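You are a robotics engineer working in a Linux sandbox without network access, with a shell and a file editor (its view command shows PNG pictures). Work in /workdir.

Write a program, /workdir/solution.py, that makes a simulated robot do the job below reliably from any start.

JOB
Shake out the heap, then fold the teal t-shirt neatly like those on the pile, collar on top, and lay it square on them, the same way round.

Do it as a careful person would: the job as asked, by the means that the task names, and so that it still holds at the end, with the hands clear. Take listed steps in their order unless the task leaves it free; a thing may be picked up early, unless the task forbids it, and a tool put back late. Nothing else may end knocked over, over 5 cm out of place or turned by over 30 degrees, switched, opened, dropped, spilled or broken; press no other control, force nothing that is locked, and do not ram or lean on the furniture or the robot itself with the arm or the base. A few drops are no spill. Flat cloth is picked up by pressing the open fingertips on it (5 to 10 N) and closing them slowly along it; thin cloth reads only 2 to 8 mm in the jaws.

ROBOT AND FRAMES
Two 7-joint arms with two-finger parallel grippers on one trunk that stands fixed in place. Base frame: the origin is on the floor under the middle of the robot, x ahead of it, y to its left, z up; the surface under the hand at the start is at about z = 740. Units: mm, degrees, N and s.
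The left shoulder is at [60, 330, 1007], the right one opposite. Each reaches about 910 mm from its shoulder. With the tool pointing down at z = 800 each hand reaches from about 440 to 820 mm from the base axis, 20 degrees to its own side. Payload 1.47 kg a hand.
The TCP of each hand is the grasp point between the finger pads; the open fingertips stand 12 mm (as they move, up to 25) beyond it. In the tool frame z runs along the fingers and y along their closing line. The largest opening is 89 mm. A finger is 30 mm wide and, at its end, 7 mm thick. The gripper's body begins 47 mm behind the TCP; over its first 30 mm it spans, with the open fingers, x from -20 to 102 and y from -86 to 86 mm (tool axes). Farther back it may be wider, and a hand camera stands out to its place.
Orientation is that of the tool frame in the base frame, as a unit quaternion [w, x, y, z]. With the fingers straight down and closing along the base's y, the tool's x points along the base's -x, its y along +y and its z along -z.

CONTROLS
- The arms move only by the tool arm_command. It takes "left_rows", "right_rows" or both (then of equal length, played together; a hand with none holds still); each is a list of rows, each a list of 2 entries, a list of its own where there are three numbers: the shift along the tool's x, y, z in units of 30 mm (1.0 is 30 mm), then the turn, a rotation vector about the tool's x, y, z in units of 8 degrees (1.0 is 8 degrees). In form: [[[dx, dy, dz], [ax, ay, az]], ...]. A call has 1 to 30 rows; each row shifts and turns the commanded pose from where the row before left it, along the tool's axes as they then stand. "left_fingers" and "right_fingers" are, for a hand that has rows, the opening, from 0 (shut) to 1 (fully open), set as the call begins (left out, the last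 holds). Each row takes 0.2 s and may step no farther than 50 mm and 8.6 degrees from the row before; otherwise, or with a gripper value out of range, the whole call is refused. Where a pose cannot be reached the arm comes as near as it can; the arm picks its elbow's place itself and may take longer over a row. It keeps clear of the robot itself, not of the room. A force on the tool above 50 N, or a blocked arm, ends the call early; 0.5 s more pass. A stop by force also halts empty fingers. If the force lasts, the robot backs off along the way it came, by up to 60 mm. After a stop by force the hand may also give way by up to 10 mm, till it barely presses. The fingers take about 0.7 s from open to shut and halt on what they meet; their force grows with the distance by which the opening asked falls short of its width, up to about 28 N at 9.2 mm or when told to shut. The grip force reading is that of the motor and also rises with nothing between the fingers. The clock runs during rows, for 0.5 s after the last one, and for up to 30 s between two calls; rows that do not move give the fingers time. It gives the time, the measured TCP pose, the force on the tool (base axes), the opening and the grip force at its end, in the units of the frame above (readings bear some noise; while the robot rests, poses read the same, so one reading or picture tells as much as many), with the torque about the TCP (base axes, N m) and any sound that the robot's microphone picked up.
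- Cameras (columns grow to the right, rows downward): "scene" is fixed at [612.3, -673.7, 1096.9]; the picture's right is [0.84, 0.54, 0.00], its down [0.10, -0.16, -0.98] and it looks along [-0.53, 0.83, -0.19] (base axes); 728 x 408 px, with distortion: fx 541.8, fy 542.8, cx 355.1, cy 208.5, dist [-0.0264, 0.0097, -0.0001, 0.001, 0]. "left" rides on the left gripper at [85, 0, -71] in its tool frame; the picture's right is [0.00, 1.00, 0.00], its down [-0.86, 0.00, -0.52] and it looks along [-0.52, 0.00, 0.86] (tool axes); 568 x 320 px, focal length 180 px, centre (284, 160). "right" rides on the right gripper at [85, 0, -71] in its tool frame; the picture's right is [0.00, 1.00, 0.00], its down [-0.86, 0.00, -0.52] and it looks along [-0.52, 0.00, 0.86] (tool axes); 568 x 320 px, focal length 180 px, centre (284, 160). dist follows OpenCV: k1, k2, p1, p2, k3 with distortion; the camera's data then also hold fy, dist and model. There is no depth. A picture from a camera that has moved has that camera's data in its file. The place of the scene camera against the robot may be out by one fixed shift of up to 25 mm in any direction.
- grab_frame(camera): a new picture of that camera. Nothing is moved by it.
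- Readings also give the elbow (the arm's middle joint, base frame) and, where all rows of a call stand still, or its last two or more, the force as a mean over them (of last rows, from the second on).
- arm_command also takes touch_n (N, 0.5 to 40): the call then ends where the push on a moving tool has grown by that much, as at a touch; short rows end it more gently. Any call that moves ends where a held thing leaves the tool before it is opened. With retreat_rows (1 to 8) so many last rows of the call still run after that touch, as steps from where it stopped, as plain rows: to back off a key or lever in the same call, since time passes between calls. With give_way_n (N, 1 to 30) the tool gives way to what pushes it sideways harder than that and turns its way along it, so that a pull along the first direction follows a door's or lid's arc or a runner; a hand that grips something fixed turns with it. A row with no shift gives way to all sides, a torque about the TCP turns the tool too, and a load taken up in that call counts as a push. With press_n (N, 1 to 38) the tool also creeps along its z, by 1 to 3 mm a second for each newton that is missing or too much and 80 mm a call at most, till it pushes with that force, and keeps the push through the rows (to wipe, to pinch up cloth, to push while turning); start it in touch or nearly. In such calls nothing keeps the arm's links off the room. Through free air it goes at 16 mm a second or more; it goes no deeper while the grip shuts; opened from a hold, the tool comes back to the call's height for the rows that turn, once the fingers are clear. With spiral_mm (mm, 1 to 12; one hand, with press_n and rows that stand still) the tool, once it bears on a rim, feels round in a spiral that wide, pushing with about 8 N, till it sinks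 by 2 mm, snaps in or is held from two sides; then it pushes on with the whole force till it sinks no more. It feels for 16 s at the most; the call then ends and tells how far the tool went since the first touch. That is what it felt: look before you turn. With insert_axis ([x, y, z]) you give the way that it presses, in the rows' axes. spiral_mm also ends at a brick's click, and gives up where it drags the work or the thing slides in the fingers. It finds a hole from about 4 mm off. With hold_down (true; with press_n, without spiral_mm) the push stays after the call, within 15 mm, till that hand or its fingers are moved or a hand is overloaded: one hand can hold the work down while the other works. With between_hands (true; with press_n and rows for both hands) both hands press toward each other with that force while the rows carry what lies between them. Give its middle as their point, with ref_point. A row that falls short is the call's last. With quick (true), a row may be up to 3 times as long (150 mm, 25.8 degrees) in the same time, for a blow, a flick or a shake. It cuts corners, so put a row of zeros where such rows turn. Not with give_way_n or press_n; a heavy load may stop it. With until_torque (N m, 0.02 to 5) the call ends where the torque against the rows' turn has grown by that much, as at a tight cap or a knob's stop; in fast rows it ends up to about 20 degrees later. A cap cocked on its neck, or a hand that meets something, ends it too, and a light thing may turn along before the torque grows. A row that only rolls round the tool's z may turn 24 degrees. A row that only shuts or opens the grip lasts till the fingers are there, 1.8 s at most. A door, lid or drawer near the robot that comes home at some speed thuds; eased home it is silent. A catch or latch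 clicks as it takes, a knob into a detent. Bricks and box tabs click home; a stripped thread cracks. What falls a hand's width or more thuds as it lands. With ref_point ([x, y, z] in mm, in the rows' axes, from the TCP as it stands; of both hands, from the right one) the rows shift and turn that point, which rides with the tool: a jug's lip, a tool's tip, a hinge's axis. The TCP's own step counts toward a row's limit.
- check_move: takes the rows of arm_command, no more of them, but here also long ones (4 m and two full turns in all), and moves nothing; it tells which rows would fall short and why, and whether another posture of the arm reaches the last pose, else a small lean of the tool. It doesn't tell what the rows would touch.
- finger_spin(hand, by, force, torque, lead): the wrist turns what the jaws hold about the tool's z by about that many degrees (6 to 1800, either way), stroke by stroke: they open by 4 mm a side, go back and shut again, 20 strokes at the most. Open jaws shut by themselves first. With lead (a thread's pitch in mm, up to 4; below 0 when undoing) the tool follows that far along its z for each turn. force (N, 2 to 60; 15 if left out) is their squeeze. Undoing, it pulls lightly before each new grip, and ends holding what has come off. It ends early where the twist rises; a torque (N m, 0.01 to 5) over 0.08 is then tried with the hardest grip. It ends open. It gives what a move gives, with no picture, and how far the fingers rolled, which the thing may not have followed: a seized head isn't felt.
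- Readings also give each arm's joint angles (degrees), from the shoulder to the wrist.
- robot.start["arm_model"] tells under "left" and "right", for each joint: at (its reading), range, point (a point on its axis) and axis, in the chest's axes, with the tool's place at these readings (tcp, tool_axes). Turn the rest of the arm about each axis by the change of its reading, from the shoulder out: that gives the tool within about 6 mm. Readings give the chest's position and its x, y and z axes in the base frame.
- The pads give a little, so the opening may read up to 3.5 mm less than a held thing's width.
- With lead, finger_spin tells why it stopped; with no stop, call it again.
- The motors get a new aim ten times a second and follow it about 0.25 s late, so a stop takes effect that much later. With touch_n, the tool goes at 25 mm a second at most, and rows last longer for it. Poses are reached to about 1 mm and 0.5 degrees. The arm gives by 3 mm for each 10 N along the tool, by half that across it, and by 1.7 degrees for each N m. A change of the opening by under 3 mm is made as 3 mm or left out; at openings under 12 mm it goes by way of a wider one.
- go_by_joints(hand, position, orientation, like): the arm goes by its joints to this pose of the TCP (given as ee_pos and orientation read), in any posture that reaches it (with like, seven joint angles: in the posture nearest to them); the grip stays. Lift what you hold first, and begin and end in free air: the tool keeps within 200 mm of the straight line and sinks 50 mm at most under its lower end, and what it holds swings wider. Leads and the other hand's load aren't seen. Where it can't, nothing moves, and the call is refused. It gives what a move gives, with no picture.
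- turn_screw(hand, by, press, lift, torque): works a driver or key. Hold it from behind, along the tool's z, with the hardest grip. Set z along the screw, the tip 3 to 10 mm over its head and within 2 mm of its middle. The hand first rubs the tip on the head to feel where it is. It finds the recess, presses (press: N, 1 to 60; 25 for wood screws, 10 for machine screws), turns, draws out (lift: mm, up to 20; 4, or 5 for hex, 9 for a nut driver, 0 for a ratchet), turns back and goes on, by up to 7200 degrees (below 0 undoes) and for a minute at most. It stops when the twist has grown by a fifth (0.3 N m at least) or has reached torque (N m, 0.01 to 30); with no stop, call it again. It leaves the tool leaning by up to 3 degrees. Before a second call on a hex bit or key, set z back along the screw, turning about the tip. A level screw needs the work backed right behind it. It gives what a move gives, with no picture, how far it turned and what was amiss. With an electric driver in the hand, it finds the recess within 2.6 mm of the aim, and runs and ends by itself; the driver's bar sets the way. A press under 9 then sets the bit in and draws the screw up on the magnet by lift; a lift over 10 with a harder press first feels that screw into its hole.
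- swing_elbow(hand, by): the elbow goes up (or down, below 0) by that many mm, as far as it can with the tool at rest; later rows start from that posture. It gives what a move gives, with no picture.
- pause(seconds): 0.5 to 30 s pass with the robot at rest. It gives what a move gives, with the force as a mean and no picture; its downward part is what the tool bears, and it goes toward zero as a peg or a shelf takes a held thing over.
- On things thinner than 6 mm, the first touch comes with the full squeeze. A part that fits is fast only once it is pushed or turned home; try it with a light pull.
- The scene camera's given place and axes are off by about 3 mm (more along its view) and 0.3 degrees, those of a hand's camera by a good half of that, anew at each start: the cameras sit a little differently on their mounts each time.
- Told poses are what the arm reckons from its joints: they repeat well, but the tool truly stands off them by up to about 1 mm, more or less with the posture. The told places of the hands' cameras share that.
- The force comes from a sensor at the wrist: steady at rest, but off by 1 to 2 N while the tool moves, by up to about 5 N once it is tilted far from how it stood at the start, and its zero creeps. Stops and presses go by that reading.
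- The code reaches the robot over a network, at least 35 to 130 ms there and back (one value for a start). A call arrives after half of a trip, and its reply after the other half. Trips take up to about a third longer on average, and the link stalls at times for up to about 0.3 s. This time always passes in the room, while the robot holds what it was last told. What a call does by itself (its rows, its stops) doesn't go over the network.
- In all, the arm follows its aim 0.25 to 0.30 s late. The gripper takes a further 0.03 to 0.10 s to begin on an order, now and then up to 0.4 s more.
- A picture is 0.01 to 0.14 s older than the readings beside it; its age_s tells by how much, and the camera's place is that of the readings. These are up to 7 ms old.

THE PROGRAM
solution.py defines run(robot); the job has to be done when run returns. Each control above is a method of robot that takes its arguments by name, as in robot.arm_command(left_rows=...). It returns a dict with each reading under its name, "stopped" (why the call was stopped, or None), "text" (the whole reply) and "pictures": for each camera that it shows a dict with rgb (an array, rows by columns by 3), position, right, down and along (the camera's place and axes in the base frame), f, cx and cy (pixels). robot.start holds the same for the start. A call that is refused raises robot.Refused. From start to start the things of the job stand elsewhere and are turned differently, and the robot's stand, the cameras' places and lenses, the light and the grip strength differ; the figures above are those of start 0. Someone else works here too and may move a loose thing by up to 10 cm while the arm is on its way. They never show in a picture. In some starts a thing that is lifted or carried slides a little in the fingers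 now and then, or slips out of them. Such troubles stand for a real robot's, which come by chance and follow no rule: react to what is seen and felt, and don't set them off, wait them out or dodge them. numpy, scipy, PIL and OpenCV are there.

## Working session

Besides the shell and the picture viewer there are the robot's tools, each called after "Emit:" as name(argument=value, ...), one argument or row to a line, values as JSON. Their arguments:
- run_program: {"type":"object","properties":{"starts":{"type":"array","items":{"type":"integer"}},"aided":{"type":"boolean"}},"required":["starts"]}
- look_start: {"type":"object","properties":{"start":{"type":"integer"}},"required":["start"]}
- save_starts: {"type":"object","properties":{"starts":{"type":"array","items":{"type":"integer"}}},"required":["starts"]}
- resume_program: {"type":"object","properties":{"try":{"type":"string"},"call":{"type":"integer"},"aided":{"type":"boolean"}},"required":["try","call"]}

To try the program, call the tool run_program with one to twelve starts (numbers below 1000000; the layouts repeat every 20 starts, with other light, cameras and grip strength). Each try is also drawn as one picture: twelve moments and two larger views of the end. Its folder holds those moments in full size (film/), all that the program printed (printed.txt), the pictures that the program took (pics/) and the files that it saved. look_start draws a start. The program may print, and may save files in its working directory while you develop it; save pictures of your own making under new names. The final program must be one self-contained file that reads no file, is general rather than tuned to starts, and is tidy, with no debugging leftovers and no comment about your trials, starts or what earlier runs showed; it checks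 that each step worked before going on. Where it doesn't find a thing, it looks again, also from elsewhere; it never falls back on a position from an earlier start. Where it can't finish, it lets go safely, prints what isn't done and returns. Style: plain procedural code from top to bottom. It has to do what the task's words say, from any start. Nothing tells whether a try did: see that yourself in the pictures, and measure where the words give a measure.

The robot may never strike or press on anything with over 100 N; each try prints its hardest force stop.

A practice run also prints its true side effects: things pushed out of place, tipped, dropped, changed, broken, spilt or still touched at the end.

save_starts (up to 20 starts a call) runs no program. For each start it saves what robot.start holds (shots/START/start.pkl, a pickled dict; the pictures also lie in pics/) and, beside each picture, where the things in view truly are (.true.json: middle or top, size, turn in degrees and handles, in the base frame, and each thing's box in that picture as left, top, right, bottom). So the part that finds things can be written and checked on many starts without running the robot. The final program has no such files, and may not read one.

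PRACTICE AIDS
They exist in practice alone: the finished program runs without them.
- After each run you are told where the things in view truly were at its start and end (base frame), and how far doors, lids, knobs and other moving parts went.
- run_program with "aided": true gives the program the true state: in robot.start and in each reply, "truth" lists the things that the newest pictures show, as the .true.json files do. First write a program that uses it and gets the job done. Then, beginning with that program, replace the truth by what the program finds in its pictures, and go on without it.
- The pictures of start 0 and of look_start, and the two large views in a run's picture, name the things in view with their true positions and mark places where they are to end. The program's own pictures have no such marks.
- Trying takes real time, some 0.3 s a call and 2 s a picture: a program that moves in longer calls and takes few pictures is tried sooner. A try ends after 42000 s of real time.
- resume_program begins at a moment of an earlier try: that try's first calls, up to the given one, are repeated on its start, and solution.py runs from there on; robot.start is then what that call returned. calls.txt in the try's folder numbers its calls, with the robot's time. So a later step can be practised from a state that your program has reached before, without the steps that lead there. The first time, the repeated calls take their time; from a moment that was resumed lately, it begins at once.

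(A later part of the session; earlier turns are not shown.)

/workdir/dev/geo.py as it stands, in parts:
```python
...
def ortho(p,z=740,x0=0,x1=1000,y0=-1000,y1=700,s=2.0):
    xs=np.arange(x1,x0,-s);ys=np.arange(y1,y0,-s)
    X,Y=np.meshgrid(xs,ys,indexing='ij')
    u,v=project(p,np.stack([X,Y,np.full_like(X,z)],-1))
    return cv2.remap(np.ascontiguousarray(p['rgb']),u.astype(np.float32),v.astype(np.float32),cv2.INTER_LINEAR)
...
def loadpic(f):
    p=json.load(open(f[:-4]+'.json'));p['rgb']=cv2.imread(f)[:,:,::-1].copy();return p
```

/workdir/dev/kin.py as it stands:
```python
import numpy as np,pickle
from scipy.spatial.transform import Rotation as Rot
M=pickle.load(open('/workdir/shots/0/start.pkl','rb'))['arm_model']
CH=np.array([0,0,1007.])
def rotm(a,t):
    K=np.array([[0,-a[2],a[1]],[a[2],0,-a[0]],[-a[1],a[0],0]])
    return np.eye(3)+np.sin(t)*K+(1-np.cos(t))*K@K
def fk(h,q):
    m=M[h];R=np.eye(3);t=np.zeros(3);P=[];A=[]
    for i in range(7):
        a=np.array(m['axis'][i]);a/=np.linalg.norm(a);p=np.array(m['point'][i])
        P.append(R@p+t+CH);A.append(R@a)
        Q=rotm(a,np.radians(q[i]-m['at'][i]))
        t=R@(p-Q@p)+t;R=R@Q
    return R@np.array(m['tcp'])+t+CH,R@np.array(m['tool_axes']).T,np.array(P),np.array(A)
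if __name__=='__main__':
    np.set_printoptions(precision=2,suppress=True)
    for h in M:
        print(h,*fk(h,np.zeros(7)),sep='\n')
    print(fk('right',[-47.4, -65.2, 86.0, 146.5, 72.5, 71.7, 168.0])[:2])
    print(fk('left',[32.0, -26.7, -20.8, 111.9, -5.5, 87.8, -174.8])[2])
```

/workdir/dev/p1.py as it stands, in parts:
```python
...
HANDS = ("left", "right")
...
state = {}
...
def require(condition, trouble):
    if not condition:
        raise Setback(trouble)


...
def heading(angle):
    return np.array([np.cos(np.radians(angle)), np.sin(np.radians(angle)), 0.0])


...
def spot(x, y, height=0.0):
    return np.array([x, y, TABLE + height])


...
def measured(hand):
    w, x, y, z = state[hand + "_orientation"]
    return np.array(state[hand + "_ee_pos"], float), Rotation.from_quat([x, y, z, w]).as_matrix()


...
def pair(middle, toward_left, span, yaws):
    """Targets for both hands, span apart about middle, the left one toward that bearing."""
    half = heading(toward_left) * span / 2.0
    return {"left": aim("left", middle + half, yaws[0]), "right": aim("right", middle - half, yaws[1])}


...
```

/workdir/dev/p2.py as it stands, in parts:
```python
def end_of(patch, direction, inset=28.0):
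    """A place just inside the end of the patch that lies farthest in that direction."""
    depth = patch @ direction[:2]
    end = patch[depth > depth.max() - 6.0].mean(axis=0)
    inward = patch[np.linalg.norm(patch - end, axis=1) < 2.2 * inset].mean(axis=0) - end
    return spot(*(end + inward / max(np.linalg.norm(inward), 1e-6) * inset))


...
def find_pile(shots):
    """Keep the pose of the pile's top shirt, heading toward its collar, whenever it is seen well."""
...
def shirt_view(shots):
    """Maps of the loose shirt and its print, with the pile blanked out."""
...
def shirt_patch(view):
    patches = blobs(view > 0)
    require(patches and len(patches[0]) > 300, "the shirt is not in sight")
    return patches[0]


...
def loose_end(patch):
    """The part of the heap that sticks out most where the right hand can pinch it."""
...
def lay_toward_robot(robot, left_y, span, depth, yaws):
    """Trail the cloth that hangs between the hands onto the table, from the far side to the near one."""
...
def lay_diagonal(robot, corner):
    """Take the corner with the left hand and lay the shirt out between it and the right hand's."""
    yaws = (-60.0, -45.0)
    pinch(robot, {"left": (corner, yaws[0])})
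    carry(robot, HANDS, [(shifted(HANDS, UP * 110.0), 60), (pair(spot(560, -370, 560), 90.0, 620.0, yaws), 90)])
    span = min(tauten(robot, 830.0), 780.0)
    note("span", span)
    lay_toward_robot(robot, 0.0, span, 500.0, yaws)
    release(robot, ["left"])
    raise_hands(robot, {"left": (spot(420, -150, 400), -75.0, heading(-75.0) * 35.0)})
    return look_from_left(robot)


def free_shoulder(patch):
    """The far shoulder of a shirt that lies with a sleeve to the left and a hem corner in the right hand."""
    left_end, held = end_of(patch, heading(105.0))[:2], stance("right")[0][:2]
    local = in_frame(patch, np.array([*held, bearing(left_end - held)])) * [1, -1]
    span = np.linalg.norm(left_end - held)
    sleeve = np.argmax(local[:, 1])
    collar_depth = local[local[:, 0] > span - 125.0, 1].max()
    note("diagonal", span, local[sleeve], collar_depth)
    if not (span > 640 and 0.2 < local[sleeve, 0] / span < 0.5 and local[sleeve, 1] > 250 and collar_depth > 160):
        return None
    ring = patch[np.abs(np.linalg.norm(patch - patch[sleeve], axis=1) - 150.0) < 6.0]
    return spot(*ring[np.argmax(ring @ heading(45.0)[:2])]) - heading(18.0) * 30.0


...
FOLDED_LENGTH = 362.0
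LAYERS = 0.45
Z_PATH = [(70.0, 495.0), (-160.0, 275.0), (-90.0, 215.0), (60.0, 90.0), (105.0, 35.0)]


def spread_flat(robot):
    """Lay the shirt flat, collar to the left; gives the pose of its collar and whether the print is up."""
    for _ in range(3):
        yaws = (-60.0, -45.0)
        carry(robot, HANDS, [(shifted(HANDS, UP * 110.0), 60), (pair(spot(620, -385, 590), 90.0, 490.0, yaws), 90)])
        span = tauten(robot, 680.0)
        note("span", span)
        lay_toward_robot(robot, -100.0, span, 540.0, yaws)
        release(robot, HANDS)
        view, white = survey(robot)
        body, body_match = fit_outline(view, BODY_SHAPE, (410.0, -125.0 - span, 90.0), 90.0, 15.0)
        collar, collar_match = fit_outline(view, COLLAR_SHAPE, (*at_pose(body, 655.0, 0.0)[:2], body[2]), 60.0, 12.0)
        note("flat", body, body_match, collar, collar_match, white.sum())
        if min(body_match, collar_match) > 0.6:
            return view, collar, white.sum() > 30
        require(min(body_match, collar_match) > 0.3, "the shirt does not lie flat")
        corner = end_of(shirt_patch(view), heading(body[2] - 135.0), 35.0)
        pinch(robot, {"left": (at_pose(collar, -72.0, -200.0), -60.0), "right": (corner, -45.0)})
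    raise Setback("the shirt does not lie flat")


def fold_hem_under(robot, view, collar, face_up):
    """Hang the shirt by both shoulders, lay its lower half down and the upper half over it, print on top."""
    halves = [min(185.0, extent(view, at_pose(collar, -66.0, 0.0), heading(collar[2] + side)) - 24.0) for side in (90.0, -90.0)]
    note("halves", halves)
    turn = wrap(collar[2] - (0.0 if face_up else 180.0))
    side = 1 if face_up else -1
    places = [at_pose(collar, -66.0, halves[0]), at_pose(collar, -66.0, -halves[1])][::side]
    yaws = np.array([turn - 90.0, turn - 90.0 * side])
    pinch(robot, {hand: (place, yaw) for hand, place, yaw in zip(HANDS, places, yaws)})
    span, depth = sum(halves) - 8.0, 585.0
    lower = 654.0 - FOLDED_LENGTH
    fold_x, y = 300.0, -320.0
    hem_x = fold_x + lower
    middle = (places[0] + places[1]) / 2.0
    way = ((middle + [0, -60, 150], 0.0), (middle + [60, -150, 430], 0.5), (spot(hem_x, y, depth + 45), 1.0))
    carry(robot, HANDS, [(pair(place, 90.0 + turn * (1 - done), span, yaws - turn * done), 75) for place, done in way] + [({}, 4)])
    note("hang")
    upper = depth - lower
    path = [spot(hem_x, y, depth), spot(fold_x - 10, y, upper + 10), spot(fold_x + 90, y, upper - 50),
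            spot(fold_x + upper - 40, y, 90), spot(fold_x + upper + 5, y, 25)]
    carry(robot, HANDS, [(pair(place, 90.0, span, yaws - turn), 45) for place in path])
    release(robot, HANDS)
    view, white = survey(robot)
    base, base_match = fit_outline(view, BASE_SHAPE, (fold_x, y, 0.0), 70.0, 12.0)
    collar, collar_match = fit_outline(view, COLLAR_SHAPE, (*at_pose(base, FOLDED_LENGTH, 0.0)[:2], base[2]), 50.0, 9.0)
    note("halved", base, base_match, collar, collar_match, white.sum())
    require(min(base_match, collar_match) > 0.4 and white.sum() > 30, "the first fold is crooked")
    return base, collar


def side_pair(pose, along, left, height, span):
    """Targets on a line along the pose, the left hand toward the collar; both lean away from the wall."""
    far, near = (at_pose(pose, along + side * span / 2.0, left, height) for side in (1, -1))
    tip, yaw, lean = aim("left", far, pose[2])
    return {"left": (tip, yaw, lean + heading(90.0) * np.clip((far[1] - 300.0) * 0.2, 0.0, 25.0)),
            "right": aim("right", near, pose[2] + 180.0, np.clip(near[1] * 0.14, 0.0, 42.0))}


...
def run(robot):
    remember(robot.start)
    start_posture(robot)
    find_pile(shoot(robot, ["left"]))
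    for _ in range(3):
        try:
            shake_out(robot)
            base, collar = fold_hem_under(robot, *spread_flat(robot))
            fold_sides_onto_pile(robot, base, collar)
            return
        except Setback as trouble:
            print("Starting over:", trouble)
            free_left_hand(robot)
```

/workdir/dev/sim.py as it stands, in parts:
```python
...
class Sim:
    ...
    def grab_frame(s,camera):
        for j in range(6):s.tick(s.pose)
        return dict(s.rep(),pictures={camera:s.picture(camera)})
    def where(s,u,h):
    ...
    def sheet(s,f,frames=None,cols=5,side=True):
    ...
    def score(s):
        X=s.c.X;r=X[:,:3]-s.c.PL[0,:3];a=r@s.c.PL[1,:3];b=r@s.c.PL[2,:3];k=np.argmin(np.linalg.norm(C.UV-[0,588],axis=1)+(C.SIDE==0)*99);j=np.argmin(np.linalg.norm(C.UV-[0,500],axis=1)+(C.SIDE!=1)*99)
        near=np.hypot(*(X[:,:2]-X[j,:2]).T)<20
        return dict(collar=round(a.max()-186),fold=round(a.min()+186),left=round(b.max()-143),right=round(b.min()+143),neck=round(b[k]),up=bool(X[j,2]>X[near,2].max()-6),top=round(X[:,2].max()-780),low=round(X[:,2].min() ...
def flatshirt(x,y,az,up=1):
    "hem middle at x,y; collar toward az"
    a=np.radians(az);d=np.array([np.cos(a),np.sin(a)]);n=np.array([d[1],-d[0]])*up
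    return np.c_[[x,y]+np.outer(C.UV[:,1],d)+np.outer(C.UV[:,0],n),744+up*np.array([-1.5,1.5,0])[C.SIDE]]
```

View /workdir/v/a.png

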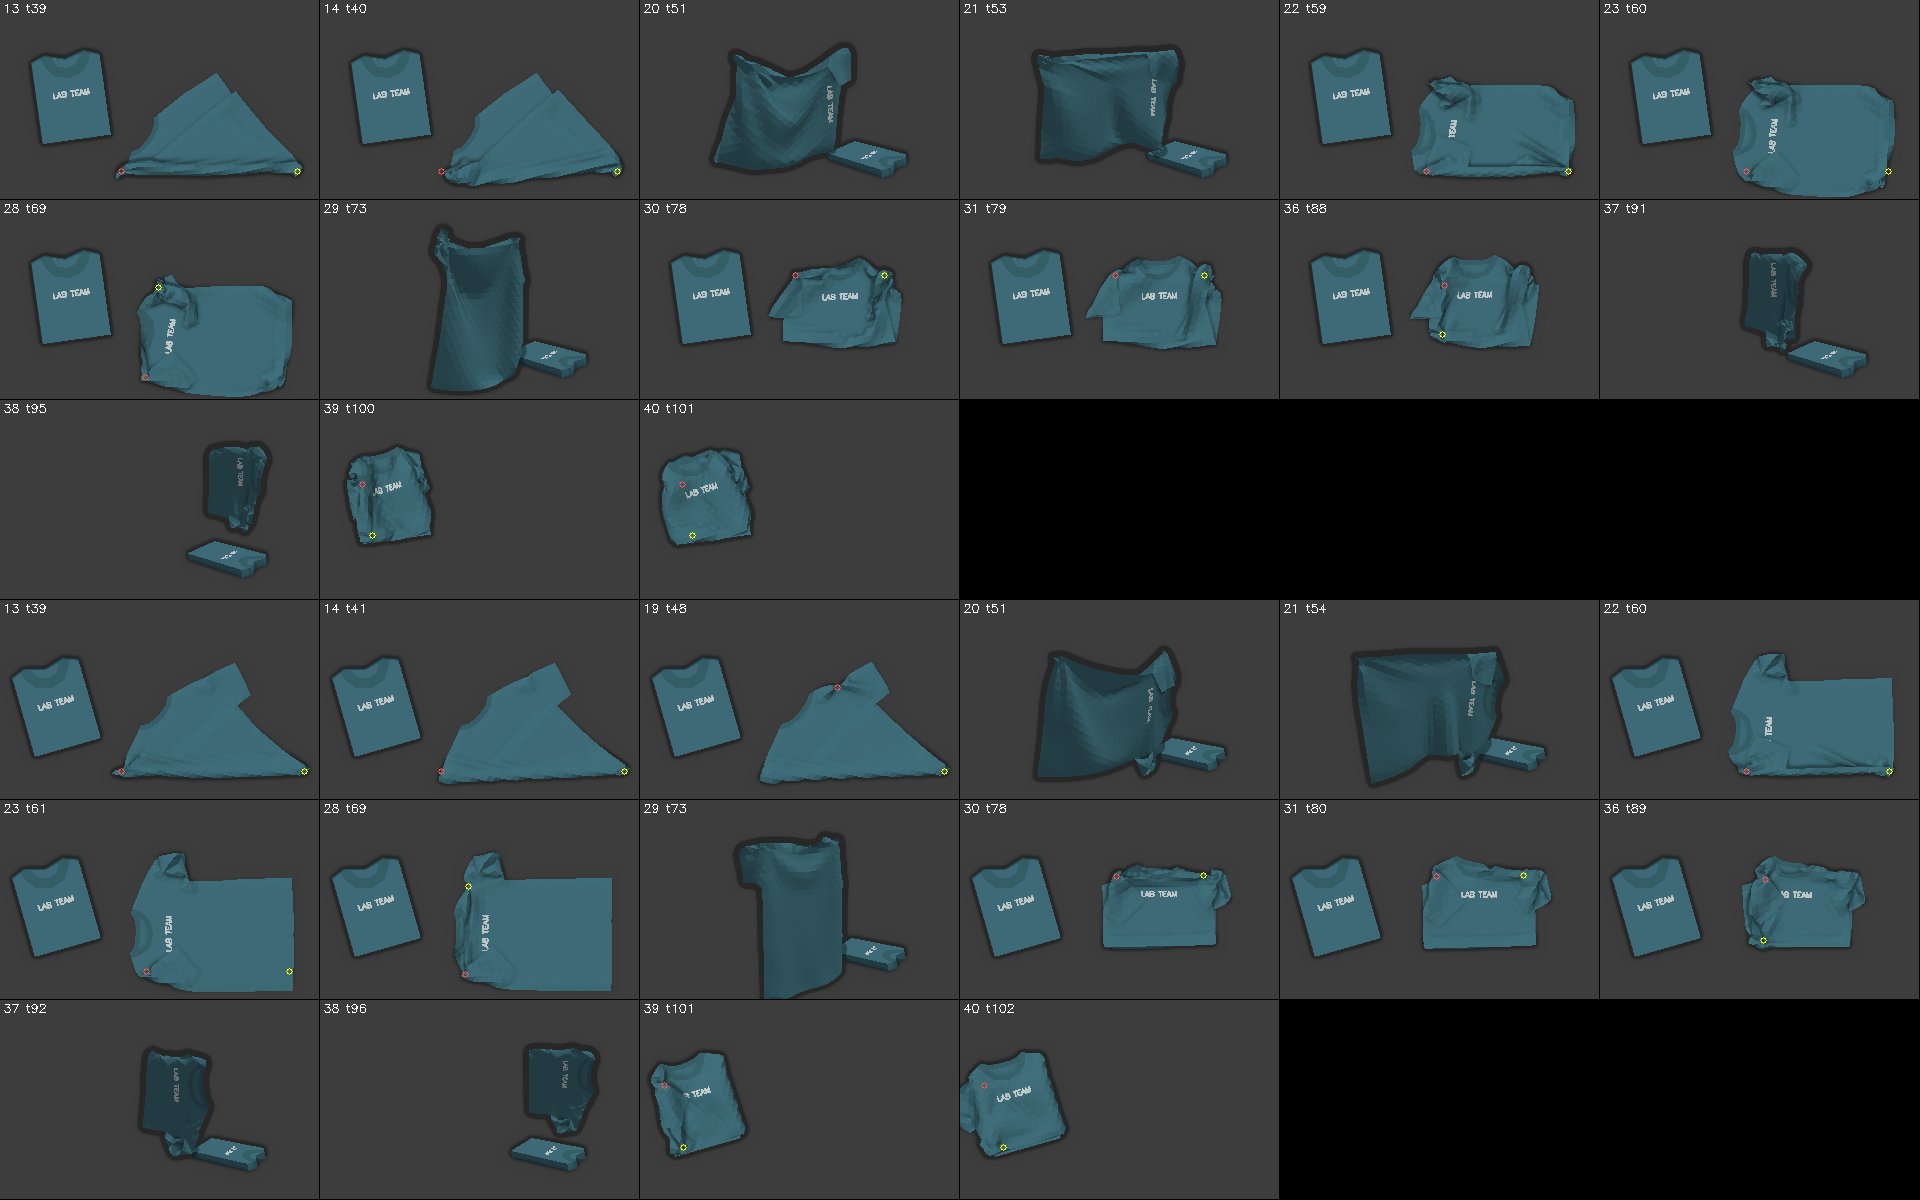

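```bash
cd /workdir/dev; python - <<'E'
s=open('p2.py').read()
s=s.replace("np.clip((far[1] - 300.0) * 0.2, 0.0, 25.0)","np.clip((far[1] - 365.0) * 0.5, 0.0, 25.0)")
s=s.replace("lay_toward_robot(robot, -100.0, span, 540.0, yaws)","lay_toward_robot(robot, -100.0, span, 570.0, yaws)").replace("spot(620, -385, 590)","spot(620, -385, 620)")
s=s.replace("pair(spot(560, -370, 560), 90.0, 620.0, yaws)","pair(spot(540, -350, 560), 90.0, 620.0, yaws)")
s=s.replace("    return base, collar\n","    return view, base, collar\n")
s=s.replace('''            base, collar = fold_hem_under(robot, *spread_flat(robot))
''','''            view, base, collar = fold_hem_under(robot, *spread_flat(robot))
            if AGAIN:
                view, base, collar = fold_hem_under(robot, view, collar, True)
''')
s=s.replace("LAYERS = 0.45\n","LAYERS = 0.45\nAGAIN = False\n")
s=s.replace("> 0.4 and white.sum() > 30","> 0.25 and white.sum() > 30")
s=s.replace("if min(body_match, collar_match) > 0.6:","if min(body_match, collar_match) > 0.45:").replace('require(min(body_match, collar_match) > 0.3,','require(min(body_match, collar_match) > 0.25,')
open('p2.py','w').write(s)
E
cat > hook.py <<'E'


import time, json, sys, traceback
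np.set_printoptions(precision=1, suppress=True, linewidth=200)
DEV = {}


class Enough(BaseException):
    pass


def log(*a):
    with open("log.txt", "a") as f:
        print(*a, file=f)


def note(*a):
    if a[0] == "hang":
        if DEV["scene"]:
            DEV["spy"].grab_frame(camera="scene")
        return
    log("NOTE", state.get("t"), *[round(float(x), 2) if isinstance(x, (float, np.floating)) else x for x in a])


class Spy:
    def __init__(s, robot):
        s.r = robot; s.start = robot.start; s.Refused = robot.Refused; s.n = 0; s.t0 = time.time()

    def __getattr__(s, name):
        def call(**kw):
            who = [f.name for f in traceback.extract_stack()[:-1] if f.name not in ("call", "move", "carry", "run", "main_run", "<module>", "shoot", "note", "<listcomp>")][-2:]
            if (state.get("t") or 0) > (DEV["early"] if "shake_out" in [f.name for f in traceback.extract_stack()] else DEV["late"]):
                raise Enough()
            want = {}
            if name == "arm_command":
                for h in HANDS:
                    if h + "_rows" in kw:
                        p, R = DEV.get("cmd" + h) or measured(h)
                        p, R = measured(h)
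                        for d, w in kw[h + "_rows"]:
                            p, R = p + R @ d * 30, R @ Rotation.from_rotvec(np.radians(w) * 8).as_matrix()
                        want[h] = p
            r = getattr(s.r, name)(**kw); s.n += 1
            if name == "grab_frame":
                log(f"#{s.n} t={r['t']} pic {kw['camera']}")
                for t in r.get("truth", []):
                    if "lab" in t["name"] and DEV.get("last") != t["own_corners"]:
                        DEV["last"] = t["own_corners"]
                        log("   TRUTH", json.dumps({k: v for k, v in t.items() if k not in ("name", "box")}))
                return r
            log(f"#{s.n} t={r['t']} w={time.time() - s.t0:.0f} {'/'.join(who)} n={len(kw.get('left_rows') or kw.get('right_rows') or [])}", r["stopped"] or "")
            for h in HANDS:
                if h in want or name != "arm_command":
                    log("    ", h[0], r[h + "_ee_pos"], "err", np.round(np.array(r[h + "_ee_pos"]) - want.get(h, r[h + "_ee_pos"])), "F", r[h + "_contact_force"], "op", r[h + "_opening"], "J", np.round(r[h + "_joint angles"]).astype(int).tolist(), "ey", round(r[h + "_elbow"][1]))
            return r
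        return call


main_run = run


def run(robot):
    xs = [385.6, 461.7, 461.9, 387.2, 390.8, 389.2, 518.2, 392.0, 442.7, 387.4, 460.7, 462.1]
    k = int(np.argmin(np.abs(np.array(xs) - robot.start["left_ee_pos"][0])))
    DEV.update(spy=Spy(robot), scene=True, early=125, late=205)
    vary(k)
    try:
        main_run(DEV["spy"])
    except Enough:
        print("time cap")
    except Exception:
        log(traceback.format_exc()); print(traceback.format_exc()[-400:])
E
cat > vary.py <<'E'


def vary(k):
    global LAYERS, AGAIN
    LAYERS = [0.45, 0.7][k % 2]
    AGAIN = k % 4 >= 2
    log("vary", k, LAYERS, AGAIN)
E
cat p1.py p2.py hook.py vary.py > ../solution.py
cat > tS.py <<'E'
from sim import *
import os;os.chdir('/tmp')
if os.path.exists('log.txt'):os.remove('log.txt')
import solution
k=int(sys.argv[1]);r=Sim(k,flat=flatshirt(520,-700,90));pic=r.picture;r.picture=lambda c:pic('left' if c=='scene' else c)
le=solution.loose_end
solution.loose_end=lambda p:solution.end_of(p,solution.heading(160)) if r.t<15 else le(p)
solution.run(r);print(r.score());r.sheet(f'/workdir/v/d{k}.png',cols=6)
E
python tS.py 2 | cut -c1-200; grep NOTE /tmp/log.txt; tail -8 /tmp/log.txt
cat > tP3.py <<'E'
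from geo import *
np.set_printoptions(precision=1,suppress=True)
exec(open('p1.py').read());exec(open('p2.py').read())
def note(*a):print(*a,end=' ')
import time
for k in range(20):
    state.clear();t=time.time();find_pile([(loadpic(f'../shots/{k}/pics/000_left.png'),88.8)])
    th=[o for c in('left','scene') for o in json.load(open(f'/workdir/shots/{k%20}/pics/000_{c}.true.json'))['things'] if 'folded' in o['name'] and o['centre'][2]>760][0]
    print(th['centre'],th['yaw']+90,round(time.time()-t,1))
E
python tP3.py
```

```text
   !! call 7 right pinch layers [0, 2, 1, 2]
   pinch right layers [0, 2, 1, 2] uv [-327.  529.]
   pinch right layers [2, 2, 2, 2] uv [200.  23.]
   pinch left layers [2, 2, 2, 6] uv [[-300, 540], [-240, 570], [-210, 570], [-180, 600], [-150, 600]]
   !! call 21 right short 7
   pinch right layers [3, 5, 4, 6] uv [[-360, 510], [-330, 480], [-330, 540], [-300, 480], [-300, 540], [-270, 480], [-270, 510], [-270, 540], [-210, 570], [-180, 600], [-150, 600]]
   pinch left layers [3, 4, 3, 2] uv [[30, 0], [30, 30], [60, 30], [90, 30], [120, 30], [120, 60]]
   !! call 37 right short 7
   !! call 46 right pinch layers [3, 1, 6, 0]
   pinch right layers [3, 1, 6, 0] uv [[90, 0], [120, 0], [120, 30], [150, 60], [180, 30], [210, 30]]
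   pinch left layers [2, 4, 6, 8] uv [[-270, 570], [-240, 570], [-210, 540], [-210, 600], [-180, 570], [-150, 600], [-120, 630]]
time cap
{'collar': -239, 'fold': -151, 'left': -628, 'right': -810, 'neck': -576, 'up': False, 'top': 288, 'low': -38}
NOTE 7.2 pile [526.8 201.2   8.2] 0.97
NOTE 9.9 pile [526.8 201.2   8.2] 0.97
NOTE 45.6 corner [ 320.8 -249.   740. ]
NOTE 54.9 span 682.58
NOTE 65.1 diagonal 649.12 [339.1 398.4] 277.13
NOTE 83.8 corner [ 415.6 -313.8  740. ]
NOTE 92.1 span 629.58
NOTE 102.3 diagonal 590.28 [215.7 388.1] 169.82
NOTE 121.1 corner [ 494.3 -335.9  740. ]
#61 t=121.2 pic left
NOTE 121.1 corner [ 494.3 -335.9  740. ]
#62 t=123.4 w=72 lay_diagonal/pinch n=5 
     l [489.9, -328.3, 790.3] err [-0.  0.  0.] F [-0.0, -0.0, -0.0] op 40.050000000000004 J [60, 66, -8, 52, 11, 43, -8] ey 83
#63 t=124.7 w=73 lay_diagonal/pinch n=2 
     l [489.9, -328.4, 768.3] err [-0. -0.  0.] F [-0.0, -0.0, -0.0] op 40.050000000000004 J [60, 68, -6, 51, 10, 41, -8] ey 82
#64 t=125.8 w=74 lay_diagonal/pinch n=1 
     l [490.0, -328.5, 768.3] err [ 0. -0.  0.] F [-0.1, -0.1, 0.6] op 4.0 J [59, 68, -6, 51, 9, 41, -8] ey 82
pile [504.  238.1  18. ] 0.829409122467041 [507.0, 243.0, 769.0] 18.0 0.4
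pile [480.4 232.   -0.8] 0.566757321357727 [486.0, 238.0, 769.0] 0.0 0.4
pile [527.4 193.2   7.5] 0.7643679976463318 [527.0, 200.0, 769.0] 8.0 0.4
pile [491.1 258.1  15.8] 0.8356447219848633 [489.0, 261.0, 769.0] 16.0 0.3
pile [546.9 213.    2.2] 0.7821593880653381 [553.0, 220.0, 769.0] 3.0 0.4
pile [536.6 232.  -15.8] 0.7794432640075684 [535.0, 242.0, 769.0] -15.0 0.4
pile [511.5 199.7  -9.8] 0.5722157955169678 [509.0, 212.0, 769.0] -10.0 0.4
pile [533.8 221.6   8.2] 0.8090405464172363 [535.0, 224.0, 769.0] 8.0 0.5
pile [477.6 262.1  13.5] 0.7520429491996765 [474.0, 264.0, 769.0] 14.0 0.4
pile [436.1 254.2 -11.2] 0.7916575074195862 [429.0, 264.0, 769.0] -11.0 0.4
pile [555.7 207.6   9.8] 0.6867735981941223 [552.0, 215.0, 769.0] 10.0 0.4
pile [550.8 242.6   5.2] 0.8086727857589722 [546.0, 251.0, 769.0] 5.0 0.4
pile [483.2 274.1   3. ] 0.8295120000839233 [482.0, 281.0, 769.0] 3.0 0.3
pile [440.4 226.2 -12.8] 0.5874991416931152 [433.0, 231.0, 769.0] -13.0 0.3
pile [527.  235.9  -2.2] 0.8020952343940735 [525.0, 243.0, 769.0] -2.0 0.3
pile [523.1 271.7   1.5] 0.7937585711479187 [521.0, 278.0, 769.0] 2.0 0.3
pile [522.2 259.3   0.8] 0.8230221271514893 [522.0, 274.0, 769.0] 1.0 0.3
pile [498.  268.8  10.5] 0.7438250184059143 [494.0, 275.0, 769.0] 11.0 0.4
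pile [451.7 270.2   7.5] 0.5701442360877991 [449.0, 273.0, 769.0] 8.0 0.4
pile [460.  243.8  16.5] 0.8113754987716675 [460.0, 250.0, 769.0] 17.0 0.4
```

```bash
cd /workdir/dev; sed -i 's|span > 640 and 0.2 < local\[sleeve, 0\] / span < 0.5 and|span > 620 and 0.2 < local[sleeve, 0] / span < 0.56 and|' p2.py; grep -n "span > 620" p2.py; cat p1.py p2.py hook.py vary.py > ../solution.py; cp ../solution.py exp006.py; python -c "import ast;ast.parse(open('../solution.py').read())"
```

```text
137:    if not (span > 620 and 0.2 < local[sleeve, 0] / span < 0.56 and local[sleeve, 1] > 250 and collar_depth > 160):
```

Emit:
run_program(
  starts=[0,1,2,3,4,5,6,7,8,9,10,11],
  aided=true,
)

```text
start 0: the program ran to its end; ended at 8 s after 3 calls; force stops 0; side effects: none; picture: runs/006_start0/film.png
truly, at the start (base frame, mm): teal lab t-shirt middle [317.0, -67.0, 784.0], its own corners (two of the hem, then the upper outer ends) [[223.0, -75.0, 744.0], [327.0, -49.0, 742.0], [237.0, -193.0, 752.0], [248.0, -8.0, 741.0]], the middle of its top edge [426.0, -99.0, 745.0], 12% lying open; folded teal t-shirt middle [507.0, 243.0, 769.0], turned -72.0 degrees; folded teal t-shirt middle [518.0, 251.0, 749.0], turned -75.0 degrees
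truly, at the end (base frame, mm): teal lab t-shirt middle [317.0, -67.0, 784.0], its own corners (two of the hem, then the upper outer ends) [[223.0, -75.0, 744.0], [327.0, -49.0, 742.0], [237.0, -193.0, 752.0], [248.0, -8.0, 741.0]], the middle of its top edge [426.0, -99.0, 745.0], 12% lying open
run
    find_pile(shoot(robot, ["left"]))
              ~~~~~^^^^^^^^^^^^^^^^^
  File "solution.py", line 267, in shoot
    return [(robot.grab_frame(camera=hand)["pictures"][hand], state[hand + "_opening"]) for hand in hands]
             ~~~~~~~~~~~~~~~~^^^^^^^^^^^^^
  File "solution.py", line 656, in call
    log(f"#{s.n} t={r['t']} pic {kw['camera']}")
                    ~^^^^^
KeyError: 't'

start 1: the program ran to its end; ended at 8 s after 3 calls; force stops 0; side effects: none; picture: runs/006_start1/film.png
truly, at the start (base frame, mm): teal lab t-shirt middle [334.0, -112.0, 784.0], its own corners (two of the hem, then the upper outer ends) [[427.0, -104.0, 744.0], [323.0, -131.0, 742.0], [414.0, 13.0, 752.0], [402.0, -172.0, 741.0]], the middle of its top edge [224.0, -81.0, 745.0], 12% lying open; folded teal t-shirt middle [486.0, 238.0, 769.0], turned -90.0 degrees; folded teal t-shirt middle [503.0, 241.0, 749.0], turned -93.0 degrees
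truly, at the end (base frame, mm): teal lab t-shirt middle [334.0, -112.0, 784.0], its own corners (two of the hem, then the upper outer ends) [[427.0, -104.0, 744.0], [323.0, -131.0, 742.0], [414.0, 13.0, 752.0], [402.0, -172.0, 741.0]], the middle of its top edge [224.0, -81.0, 745.0], 12% lying open
run
    find_pile(shoot(robot, ["left"]))
              ~~~~~^^^^^^^^^^^^^^^^^
  File "solution.py", line 267, in shoot
    return [(robot.grab_frame(camera=hand)["pictures"][hand], state[hand + "_opening"]) for hand in hands]
             ~~~~~~~~~~~~~~~~^^^^^^^^^^^^^
  File "solution.py", line 656, in call
    log(f"#{s.n} t={r['t']} pic {kw['camera']}")
                    ~^^^^^
KeyError: 't'

start 2: the program ran to its end; ended at 8 s after 3 calls; force stops 0; side effects: none; picture: runs/006_start2/film.png
truly, at the start (base frame, mm): teal lab t-shirt middle [334.0, -112.0, 784.0], its own corners (two of the hem, then the upper outer ends) [[427.0, -104.0, 744.0], [323.0, -131.0, 742.0], [414.0, 13.0, 752.0], [402.0, -172.0, 741.0]], the middle of its top edge [224.0, -81.0, 745.0], 12% lying open; folded teal t-shirt middle [527.0, 200.0, 769.0], turned -82.0 degrees; folded teal t-shirt middle [541.0, 214.0, 749.0], turned -85.0 degrees
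truly, at the end (base frame, mm): teal lab t-shirt middle [334.0, -112.0, 784.0], its own corners (two of the hem, then the upper outer ends) [[427.0, -104.0, 744.0], [323.0, -131.0, 742.0], [414.0, 13.0, 752.0], [402.0, -172.0, 741.0]], the middle of its top edge [224.0, -81.0, 745.0], 12% lying open
run
    find_pile(shoot(robot, ["left"]))
              ~~~~~^^^^^^^^^^^^^^^^^
  File "solution.py", line 267, in shoot
    return [(robot.grab_frame(camera=hand)["pictures"][hand], state[hand + "_opening"]) for hand in hands]
             ~~~~~~~~~~~~~~~~^^^^^^^^^^^^^
  File "solution.py", line 656, in call
    log(f"#{s.n} t={r['t']} pic {kw['camera']}")
                    ~^^^^^
KeyError: 't'

start 3: the program ran to its end; ended at 8 s after 3 calls; force stops 0; side effects: none; picture: runs/006_start3/film.png
truly, at the start (base frame, mm): teal lab t-shirt middle [317.0, -67.0, 784.0], its own corners (two of the hem, then the upper outer ends) [[223.0, -75.0, 744.0], [327.0, -49.0, 742.0], [237.0, -193.0, 752.0], [248.0, -8.0, 741.0]], the middle of its top edge [426.0, -99.0, 745.0], 12% lying open; folded teal t-shirt middle [489.0, 261.0, 769.0], turned -74.0 degrees; folded teal t-shirt middle [501.0, 271.0, 749.0], turned -77.0 degrees
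truly, at the end (base frame, mm): teal lab t-shirt middle [317.0, -67.0, 784.0], its own corners (two of the hem, then the upper outer ends) [[223.0, -75.0, 744.0], [327.0, -49.0, 742.0], [237.0, -193.0, 752.0], [248.0, -8.0, 741.0]], the middle of its top edge [426.0, -99.0, 745.0], 12% lying open
run
    find_pile(shoot(robot, ["left"]))
              ~~~~~^^^^^^^^^^^^^^^^^
  File "solution.py", line 267, in shoot
    return [(robot.grab_frame(camera=hand)["pictures"][hand], state[hand + "_opening"]) for hand in hands]
             ~~~~~~~~~~~~~~~~^^^^^^^^^^^^^
  File "solution.py", line 656, in call
    log(f"#{s.n} t={r['t']} pic {kw['camera']}")
                    ~^^^^^
KeyError: 't'

start 4: the program ran to its end; ended at 8 s after 3 calls; force stops 0; side effects: none; picture: runs/006_start4/film.png
truly, at the start (base frame, mm): teal lab t-shirt middle [333.0, -112.0, 784.0], its own corners (two of the hem, then the upper outer ends) [[427.0, -104.0, 744.0], [323.0, -131.0, 742.0], [414.0, 13.0, 752.0], [402.0, -172.0, 741.0]], the middle of its top edge [224.0, -81.0, 745.0], 12% lying open; folded teal t-shirt middle [553.0, 220.0, 769.0], turned -87.0 degrees; folded teal t-shirt middle [568.0, 227.0, 749.0], turned -90.0 degrees
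truly, at the end (base frame, mm): teal lab t-shirt middle [333.0, -112.0, 784.0], its own corners (two of the hem, then the upper outer ends) [[427.0, -104.0, 744.0], [323.0, -131.0, 742.0], [414.0, 13.0, 752.0], [402.0, -172.0, 741.0]], the middle of its top edge [224.0, -81.0, 745.0], 12% lying open
run
    find_pile(shoot(robot, ["left"]))
              ~~~~~^^^^^^^^^^^^^^^^^
  File "solution.py", line 267, in shoot
    return [(robot.grab_frame(camera=hand)["pictures"][hand], state[hand + "_opening"]) for hand in hands]
             ~~~~~~~~~~~~~~~~^^^^^^^^^^^^^
  File "solution.py", line 656, in call
    log(f"#{s.n} t={r['t']} pic {kw['camera']}")
                    ~^^^^^
KeyError: 't'

start 5: the program ran to its end; ended at 7 s after 3 calls; force stops 0; side effects: none; picture: runs/006_start5/film.png
truly, at the start (base frame, mm): teal lab t-shirt middle [334.0, -112.0, 784.0], its own corners (two of the hem, then the upper outer ends) [[427.0, -104.0, 744.0], [323.0, -131.0, 742.0], [414.0, 13.0, 752.0], [402.0, -172.0, 741.0]], the middle of its top edge [224.0, -81.0, 745.0], 12% lying open; folded teal t-shirt middle [535.0, 242.0, 769.0], turned -105.0 degrees; folded teal t-shirt middle [550.0, 248.0, 749.0], turned -108.0 degrees
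truly, at the end (base frame, mm): teal lab t-shirt middle [334.0, -112.0, 784.0], its own corners (two of the hem, then the upper outer ends) [[427.0, -104.0, 744.0], [323.0, -131.0, 742.0], [414.0, 13.0, 752.0], [402.0, -172.0, 741.0]], the middle of its top edge [224.0, -81.0, 745.0], 12% lying open
run
    find_pile(shoot(robot, ["left"]))
              ~~~~~^^^^^^^^^^^^^^^^^
  File "solution.py", line 267, in shoot
    return [(robot.grab_frame(camera=hand)["pictures"][hand], state[hand + "_opening"]) for hand in hands]
             ~~~~~~~~~~~~~~~~^^^^^^^^^^^^^
  File "solution.py", line 656, in call
    log(f"#{s.n} t={r['t']} pic {kw['camera']}")
                    ~^^^^^
KeyError: 't'

start 6: the program ran to its end; ended at 8 s after 3 calls; force stops 0; side effects: none; picture: runs/006_start6/film.png
truly, at the start (base frame, mm): teal lab t-shirt middle [333.0, -112.0, 784.0], its own corners (two of the hem, then the upper outer ends) [[427.0, -104.0, 744.0], [323.0, -131.0, 742.0], [414.0, 13.0, 752.0], [402.0, -172.0, 741.0]], the middle of its top edge [224.0, -81.0, 745.0], 12% lying open; folded teal t-shirt middle [509.0, 212.0, 769.0], turned -100.0 degrees; folded teal t-shirt middle [524.0, 213.0, 749.0], turned -102.0 degrees
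truly, at the end (base frame, mm): teal lab t-shirt middle [333.0, -112.0, 784.0], its own corners (two of the hem, then the upper outer ends) [[427.0, -104.0, 744.0], [323.0, -131.0, 742.0], [414.0, 13.0, 752.0], [402.0, -172.0, 741.0]], the middle of its top edge [224.0, -81.0, 745.0], 12% lying open
run
    find_pile(shoot(robot, ["left"]))
              ~~~~~^^^^^^^^^^^^^^^^^
  File "solution.py", line 267, in shoot
    return [(robot.grab_frame(camera=hand)["pictures"][hand], state[hand + "_opening"]) for hand in hands]
             ~~~~~~~~~~~~~~~~^^^^^^^^^^^^^
  File "solution.py", line 656, in call
    log(f"#{s.n} t={r['t']} pic {kw['camera']}")
                    ~^^^^^
KeyError: 't'

start 7: the program ran to its end; ended at 8 s after 3 calls; force stops 0; side effects: none; picture: runs/006_start7/film.png
truly, at the start (base frame, mm): teal lab t-shirt middle [334.0, -112.0, 784.0], its own corners (two of the hem, then the upper outer ends) [[427.0, -104.0, 744.0], [323.0, -131.0, 742.0], [414.0, 13.0, 752.0], [402.0, -172.0, 741.0]], the middle of its top edge [224.0, -81.0, 745.0], 12% lying open; folded teal t-shirt middle [535.0, 224.0, 769.0], turned -82.0 degrees
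truly, at the end (base frame, mm): teal lab t-shirt middle [334.0, -112.0, 784.0], its own corners (two of the hem, then the upper outer ends) [[427.0, -104.0, 744.0], [323.0, -131.0, 742.0], [414.0, 13.0, 752.0], [402.0, -172.0, 741.0]], the middle of its top edge [224.0, -81.0, 745.0], 12% lying open
run
    find_pile(shoot(robot, ["left"]))
              ~~~~~^^^^^^^^^^^^^^^^^
  File "solution.py", line 267, in shoot
    return [(robot.grab_frame(camera=hand)["pictures"][hand], state[hand + "_opening"]) for hand in hands]
             ~~~~~~~~~~~~~~~~^^^^^^^^^^^^^
  File "solution.py", line 656, in call
    log(f"#{s.n} t={r['t']} pic {kw['camera']}")
                    ~^^^^^
KeyError: 't'

start 8: the program ran to its end; ended at 8 s after 3 calls; force stops 0; side effects: none; picture: runs/006_start8/film.png
truly, at the start (base frame, mm): teal lab t-shirt middle [317.0, -67.0, 784.0], its own corners (two of the hem, then the upper outer ends) [[223.0, -75.0, 744.0], [327.0, -49.0, 742.0], [237.0, -193.0, 752.0], [248.0, -8.0, 741.0]], the middle of its top edge [426.0, -99.0, 745.0], 12% lying open; folded teal t-shirt middle [474.0, 264.0, 769.0], turned -76.0 degrees; folded teal t-shirt middle [487.0, 276.0, 749.0], turned -79.0 degrees
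truly, at the end (base frame, mm): teal lab t-shirt middle [317.0, -67.0, 784.0], its own corners (two of the hem, then the upper outer ends) [[223.0, -75.0, 744.0], [327.0, -49.0, 742.0], [237.0, -193.0, 752.0], [248.0, -8.0, 741.0]], the middle of its top edge [426.0, -99.0, 745.0], 12% lying open
run
    find_pile(shoot(robot, ["left"]))
              ~~~~~^^^^^^^^^^^^^^^^^
  File "solution.py", line 267, in shoot
    return [(robot.grab_frame(camera=hand)["pictures"][hand], state[hand + "_opening"]) for hand in hands]
             ~~~~~~~~~~~~~~~~^^^^^^^^^^^^^
  File "solution.py", line 656, in call
    log(f"#{s.n} t={r['t']} pic {kw['camera']}")
                    ~^^^^^
KeyError: 't'

start 9: the program ran to its end; ended at 8 s after 3 calls; force stops 0; side effects: none; picture: runs/006_start9/film.png
truly, at the start (base frame, mm): teal lab t-shirt middle [334.0, -112.0, 784.0], its own corners (two of the hem, then the upper outer ends) [[427.0, -104.0, 744.0], [323.0, -131.0, 742.0], [414.0, 13.0, 752.0], [402.0, -172.0, 741.0]], the middle of its top edge [224.0, -81.0, 745.0], 12% lying open; folded teal t-shirt middle [429.0, 264.0, 769.0], turned -101.0 degrees; folded teal t-shirt middle [444.0, 267.0, 749.0], turned -104.0 degrees
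truly, at the end (base frame, mm): teal lab t-shirt middle [334.0, -112.0, 784.0], its own corners (two of the hem, then the upper outer ends) [[427.0, -104.0, 744.0], [323.0, -131.0, 742.0], [414.0, 13.0, 752.0], [402.0, -172.0, 741.0]], the middle of its top edge [224.0, -81.0, 745.0], 12% lying open
run
    find_pile(shoot(robot, ["left"]))
              ~~~~~^^^^^^^^^^^^^^^^^
  File "solution.py", line 267, in shoot
    return [(robot.grab_frame(camera=hand)["pictures"][hand], state[hand + "_opening"]) for hand in hands]
             ~~~~~~~~~~~~~~~~^^^^^^^^^^^^^
  File "solution.py", line 656, in call
    log(f"#{s.n} t={r['t']} pic {kw['camera']}")
                    ~^^^^^
KeyError: 't'

start 10: the program ran to its end; ended at 8 s after 3 calls; force stops 0; side effects: none; picture: runs/006_start10/film.png
truly, at the start (base frame, mm): teal lab t-shirt middle [333.0, -112.0, 784.0], its own corners (two of the hem, then the upper outer ends) [[427.0, -104.0, 744.0], [323.0, -131.0, 742.0], [414.0, 13.0, 752.0], [402.0, -172.0, 741.0]], the middle of its top edge [224.0, -81.0, 745.0], 12% lying open; folded teal t-shirt middle [552.0, 215.0, 769.0], turned -80.0 degrees; folded teal t-shirt middle [566.0, 230.0, 749.0], turned -83.0 degrees
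truly, at the end (base frame, mm): teal lab t-shirt middle [333.0, -112.0, 784.0], its own corners (two of the hem, then the upper outer ends) [[427.0, -104.0, 744.0], [323.0, -131.0, 742.0], [414.0, 13.0, 752.0], [402.0, -172.0, 741.0]], the middle of its top edge [224.0, -81.0, 745.0], 12% lying open
run
    find_pile(shoot(robot, ["left"]))
              ~~~~~^^^^^^^^^^^^^^^^^
  File "solution.py", line 267, in shoot
    return [(robot.grab_frame(camera=hand)["pictures"][hand], state[hand + "_opening"]) for hand in hands]
             ~~~~~~~~~~~~~~~~^^^^^^^^^^^^^
  File "solution.py", line 656, in call
    log(f"#{s.n} t={r['t']} pic {kw['camera']}")
                    ~^^^^^
KeyError: 't'

start 11: the program ran to its end; ended at 8 s after 3 calls; force stops 0; side effects: none; picture: runs/006_start11/film.png
truly, at the start (base frame, mm): teal lab t-shirt middle [334.0, -112.0, 784.0], its own corners (two of the hem, then the upper outer ends) [[427.0, -104.0, 744.0], [323.0, -131.0, 742.0], [414.0, 13.0, 752.0], [402.0, -172.0, 741.0]], the middle of its top edge [224.0, -81.0, 745.0], 12% lying open; folded teal t-shirt middle [546.0, 251.0, 769.0], turned -85.0 degrees; folded teal t-shirt middle [561.0, 262.0, 749.0], turned -88.0 degrees
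truly, at the end (base frame, mm): teal lab t-shirt middle [334.0, -112.0, 784.0], its own corners (two of the hem, then the upper outer ends) [[427.0, -104.0, 744.0], [323.0, -131.0, 742.0], [414.0, 13.0, 752.0], [402.0, -172.0, 741.0]], the middle of its top edge [224.0, -81.0, 745.0], 12% lying open
run
    find_pile(shoot(robot, ["left"]))
              ~~~~~^^^^^^^^^^^^^^^^^
  File "solution.py", line 267, in shoot
    return [(robot.grab_frame(camera=hand)["pictures"][hand], state[hand + "_opening"]) for hand in hands]
             ~~~~~~~~~~~~~~~~^^^^^^^^^^^^^
  File "solution.py", line 656, in call
    log(f"#{s.n} t={r['t']} pic {kw['camera']}")
                    ~^^^^^
KeyError: 't'
```

```bash
cd /workdir/dev; sed -i "s|log(f\"#{s.n} t={r\['t'\]} pic {kw\['camera'\]}\")|log(f\"#{s.n} pic {kw['camera']}\")|" hook.py; sed -i 's|return dict(s.rep(),pictures={camera:s.picture(camera)})|return dict(text="",stopped=None,pictures={camera:s.picture(camera)})|' sim.py; grep -n "pic {kw" hook.py; cat ../runs/006_start0/log.txt
cat > tP4.py <<'E'
from geo import *
import glob
np.set_printoptions(precision=1,suppress=True)
exec(open('p1.py').read());exec(open('p2.py').read())
def note(*a):print(*a,end=' ')
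ims=[]
for k in range(12):
    state.clear();p=loadpic(sorted(glob.glob(f'../runs/006_start{k}/pics/*left.png'))[-1]);find_pile([(p,88.8)])
    v,w=shirt_view([(p,88.8),(loadpic(f'../shots/{k}/pics/000_right.png'),88.8)]);e=loose_end(shirt_patch(v));print(e)
    im=ortho(p,745,100,800,-400,500,2.4).copy();cv2.circle(im,(int((500-e[1])/2.4),int((800-e[0])/2.4)),5,(255,0,0),2);ims.append(im)
cv2.imwrite('../v/a.png',np.vstack([np.hstack(ims[i:i+4]) for i in(0,4,8)])[:,:,::-1])
E
python tP4.py
```

```text
45:                log(f"#{s.n} pic {kw['camera']}")
vary 0 0.45 False
#1 t=4.0 w=8 _run_code/start_posture n=0 
     l [433.9, 192.3, 1234.0] err [0. 0. 0.] F [-0.6, 0.0, 0.3] op 88.8 J [16, -21, 3, 98, 1, 88, 19] ey 343
     r [377.2, -268.4, 1125.3] err [0. 0. 0.] F [-0.1, 0.2, 0.1] op 88.8 J [74, -43, -38, 116, -25, 99, -140] ey -500
#2 t=7.5 w=16 _run_code/start_posture n=0 
     l [433.9, 192.3, 1234.0] err [0. 0. 0.] F [-0.2, 0.1, 0.2] op 88.8 J [16, -21, 3, 98, 1, 88, 19] ey 343
     r [453.3, -330.0, 1248.2] err [0. 0. 0.] F [0.0, 0.4, 0.0] op 88.8 J [0, -22, 0, 97, 0, 88, 0] ey -330
Traceback (most recent call last):
  File "solution.py", line 679, in run
    main_run(DEV["spy"])
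    ~~~~~~~~^^^^^^^^^^^^
  File "solution.py", line 600, in run
    find_pile(shoot(robot, ["left"]))
              ~~~~~^^^^^^^^^^^^^^^^^
  File "solution.py", line 267, in shoot
    return [(robot.grab_frame(camera=hand)["pictures"][hand], state[hand + "_opening"]) for hand in hands]
             ~~~~~~~~~~~~~~~~^^^^^^^^^^^^^
  File "solution.py", line 656, in call
    log(f"#{s.n} t={r['t']} pic {kw['camera']}")
                    ~^^^^^
KeyError: 't'

pile [517.  244.1  18. ] 0.8468521237373352 [ 264.5 -183.9  740. ]
pile [496.2 238.6  -0.8] 0.8437243700027466 [386.1   4.8 740. ]
pile [532.8 202.6   7.5] 0.8271735906600952 [394.5 -15.3 740. ]
pile [501.  263.3  15.8] 0.819993793964386 [ 266.8 -181.1  740. ]
pile [561.4 218.8   2.2] 0.8470362424850464 [378.4   1.8 740. ]
pile [543.2 241.3 -15. ] 0.8350774049758911 [387.    4.3 740. ]
pile [517.7 211.5  -9.8] 0.8527876734733582 [385.8   4.3 740. ]
pile [544.5 222.6   8.2] 0.8589560389518738 [391.6  -3.4 740. ]
pile [484.1 267.8  13.5] 0.7964414358139038 [ 262.2 -182.3  740. ]
pile [438.5 264.3 -11.2] 0.7677676677703857 [384.6   3.9 740. ]
pile [559.6 221.8   9.8] 0.8609082698822021 [392.1  -7.  740. ]
pile [552.6 253.5   5.2] 0.865291178226471 [384.    7.4 740. ]
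```

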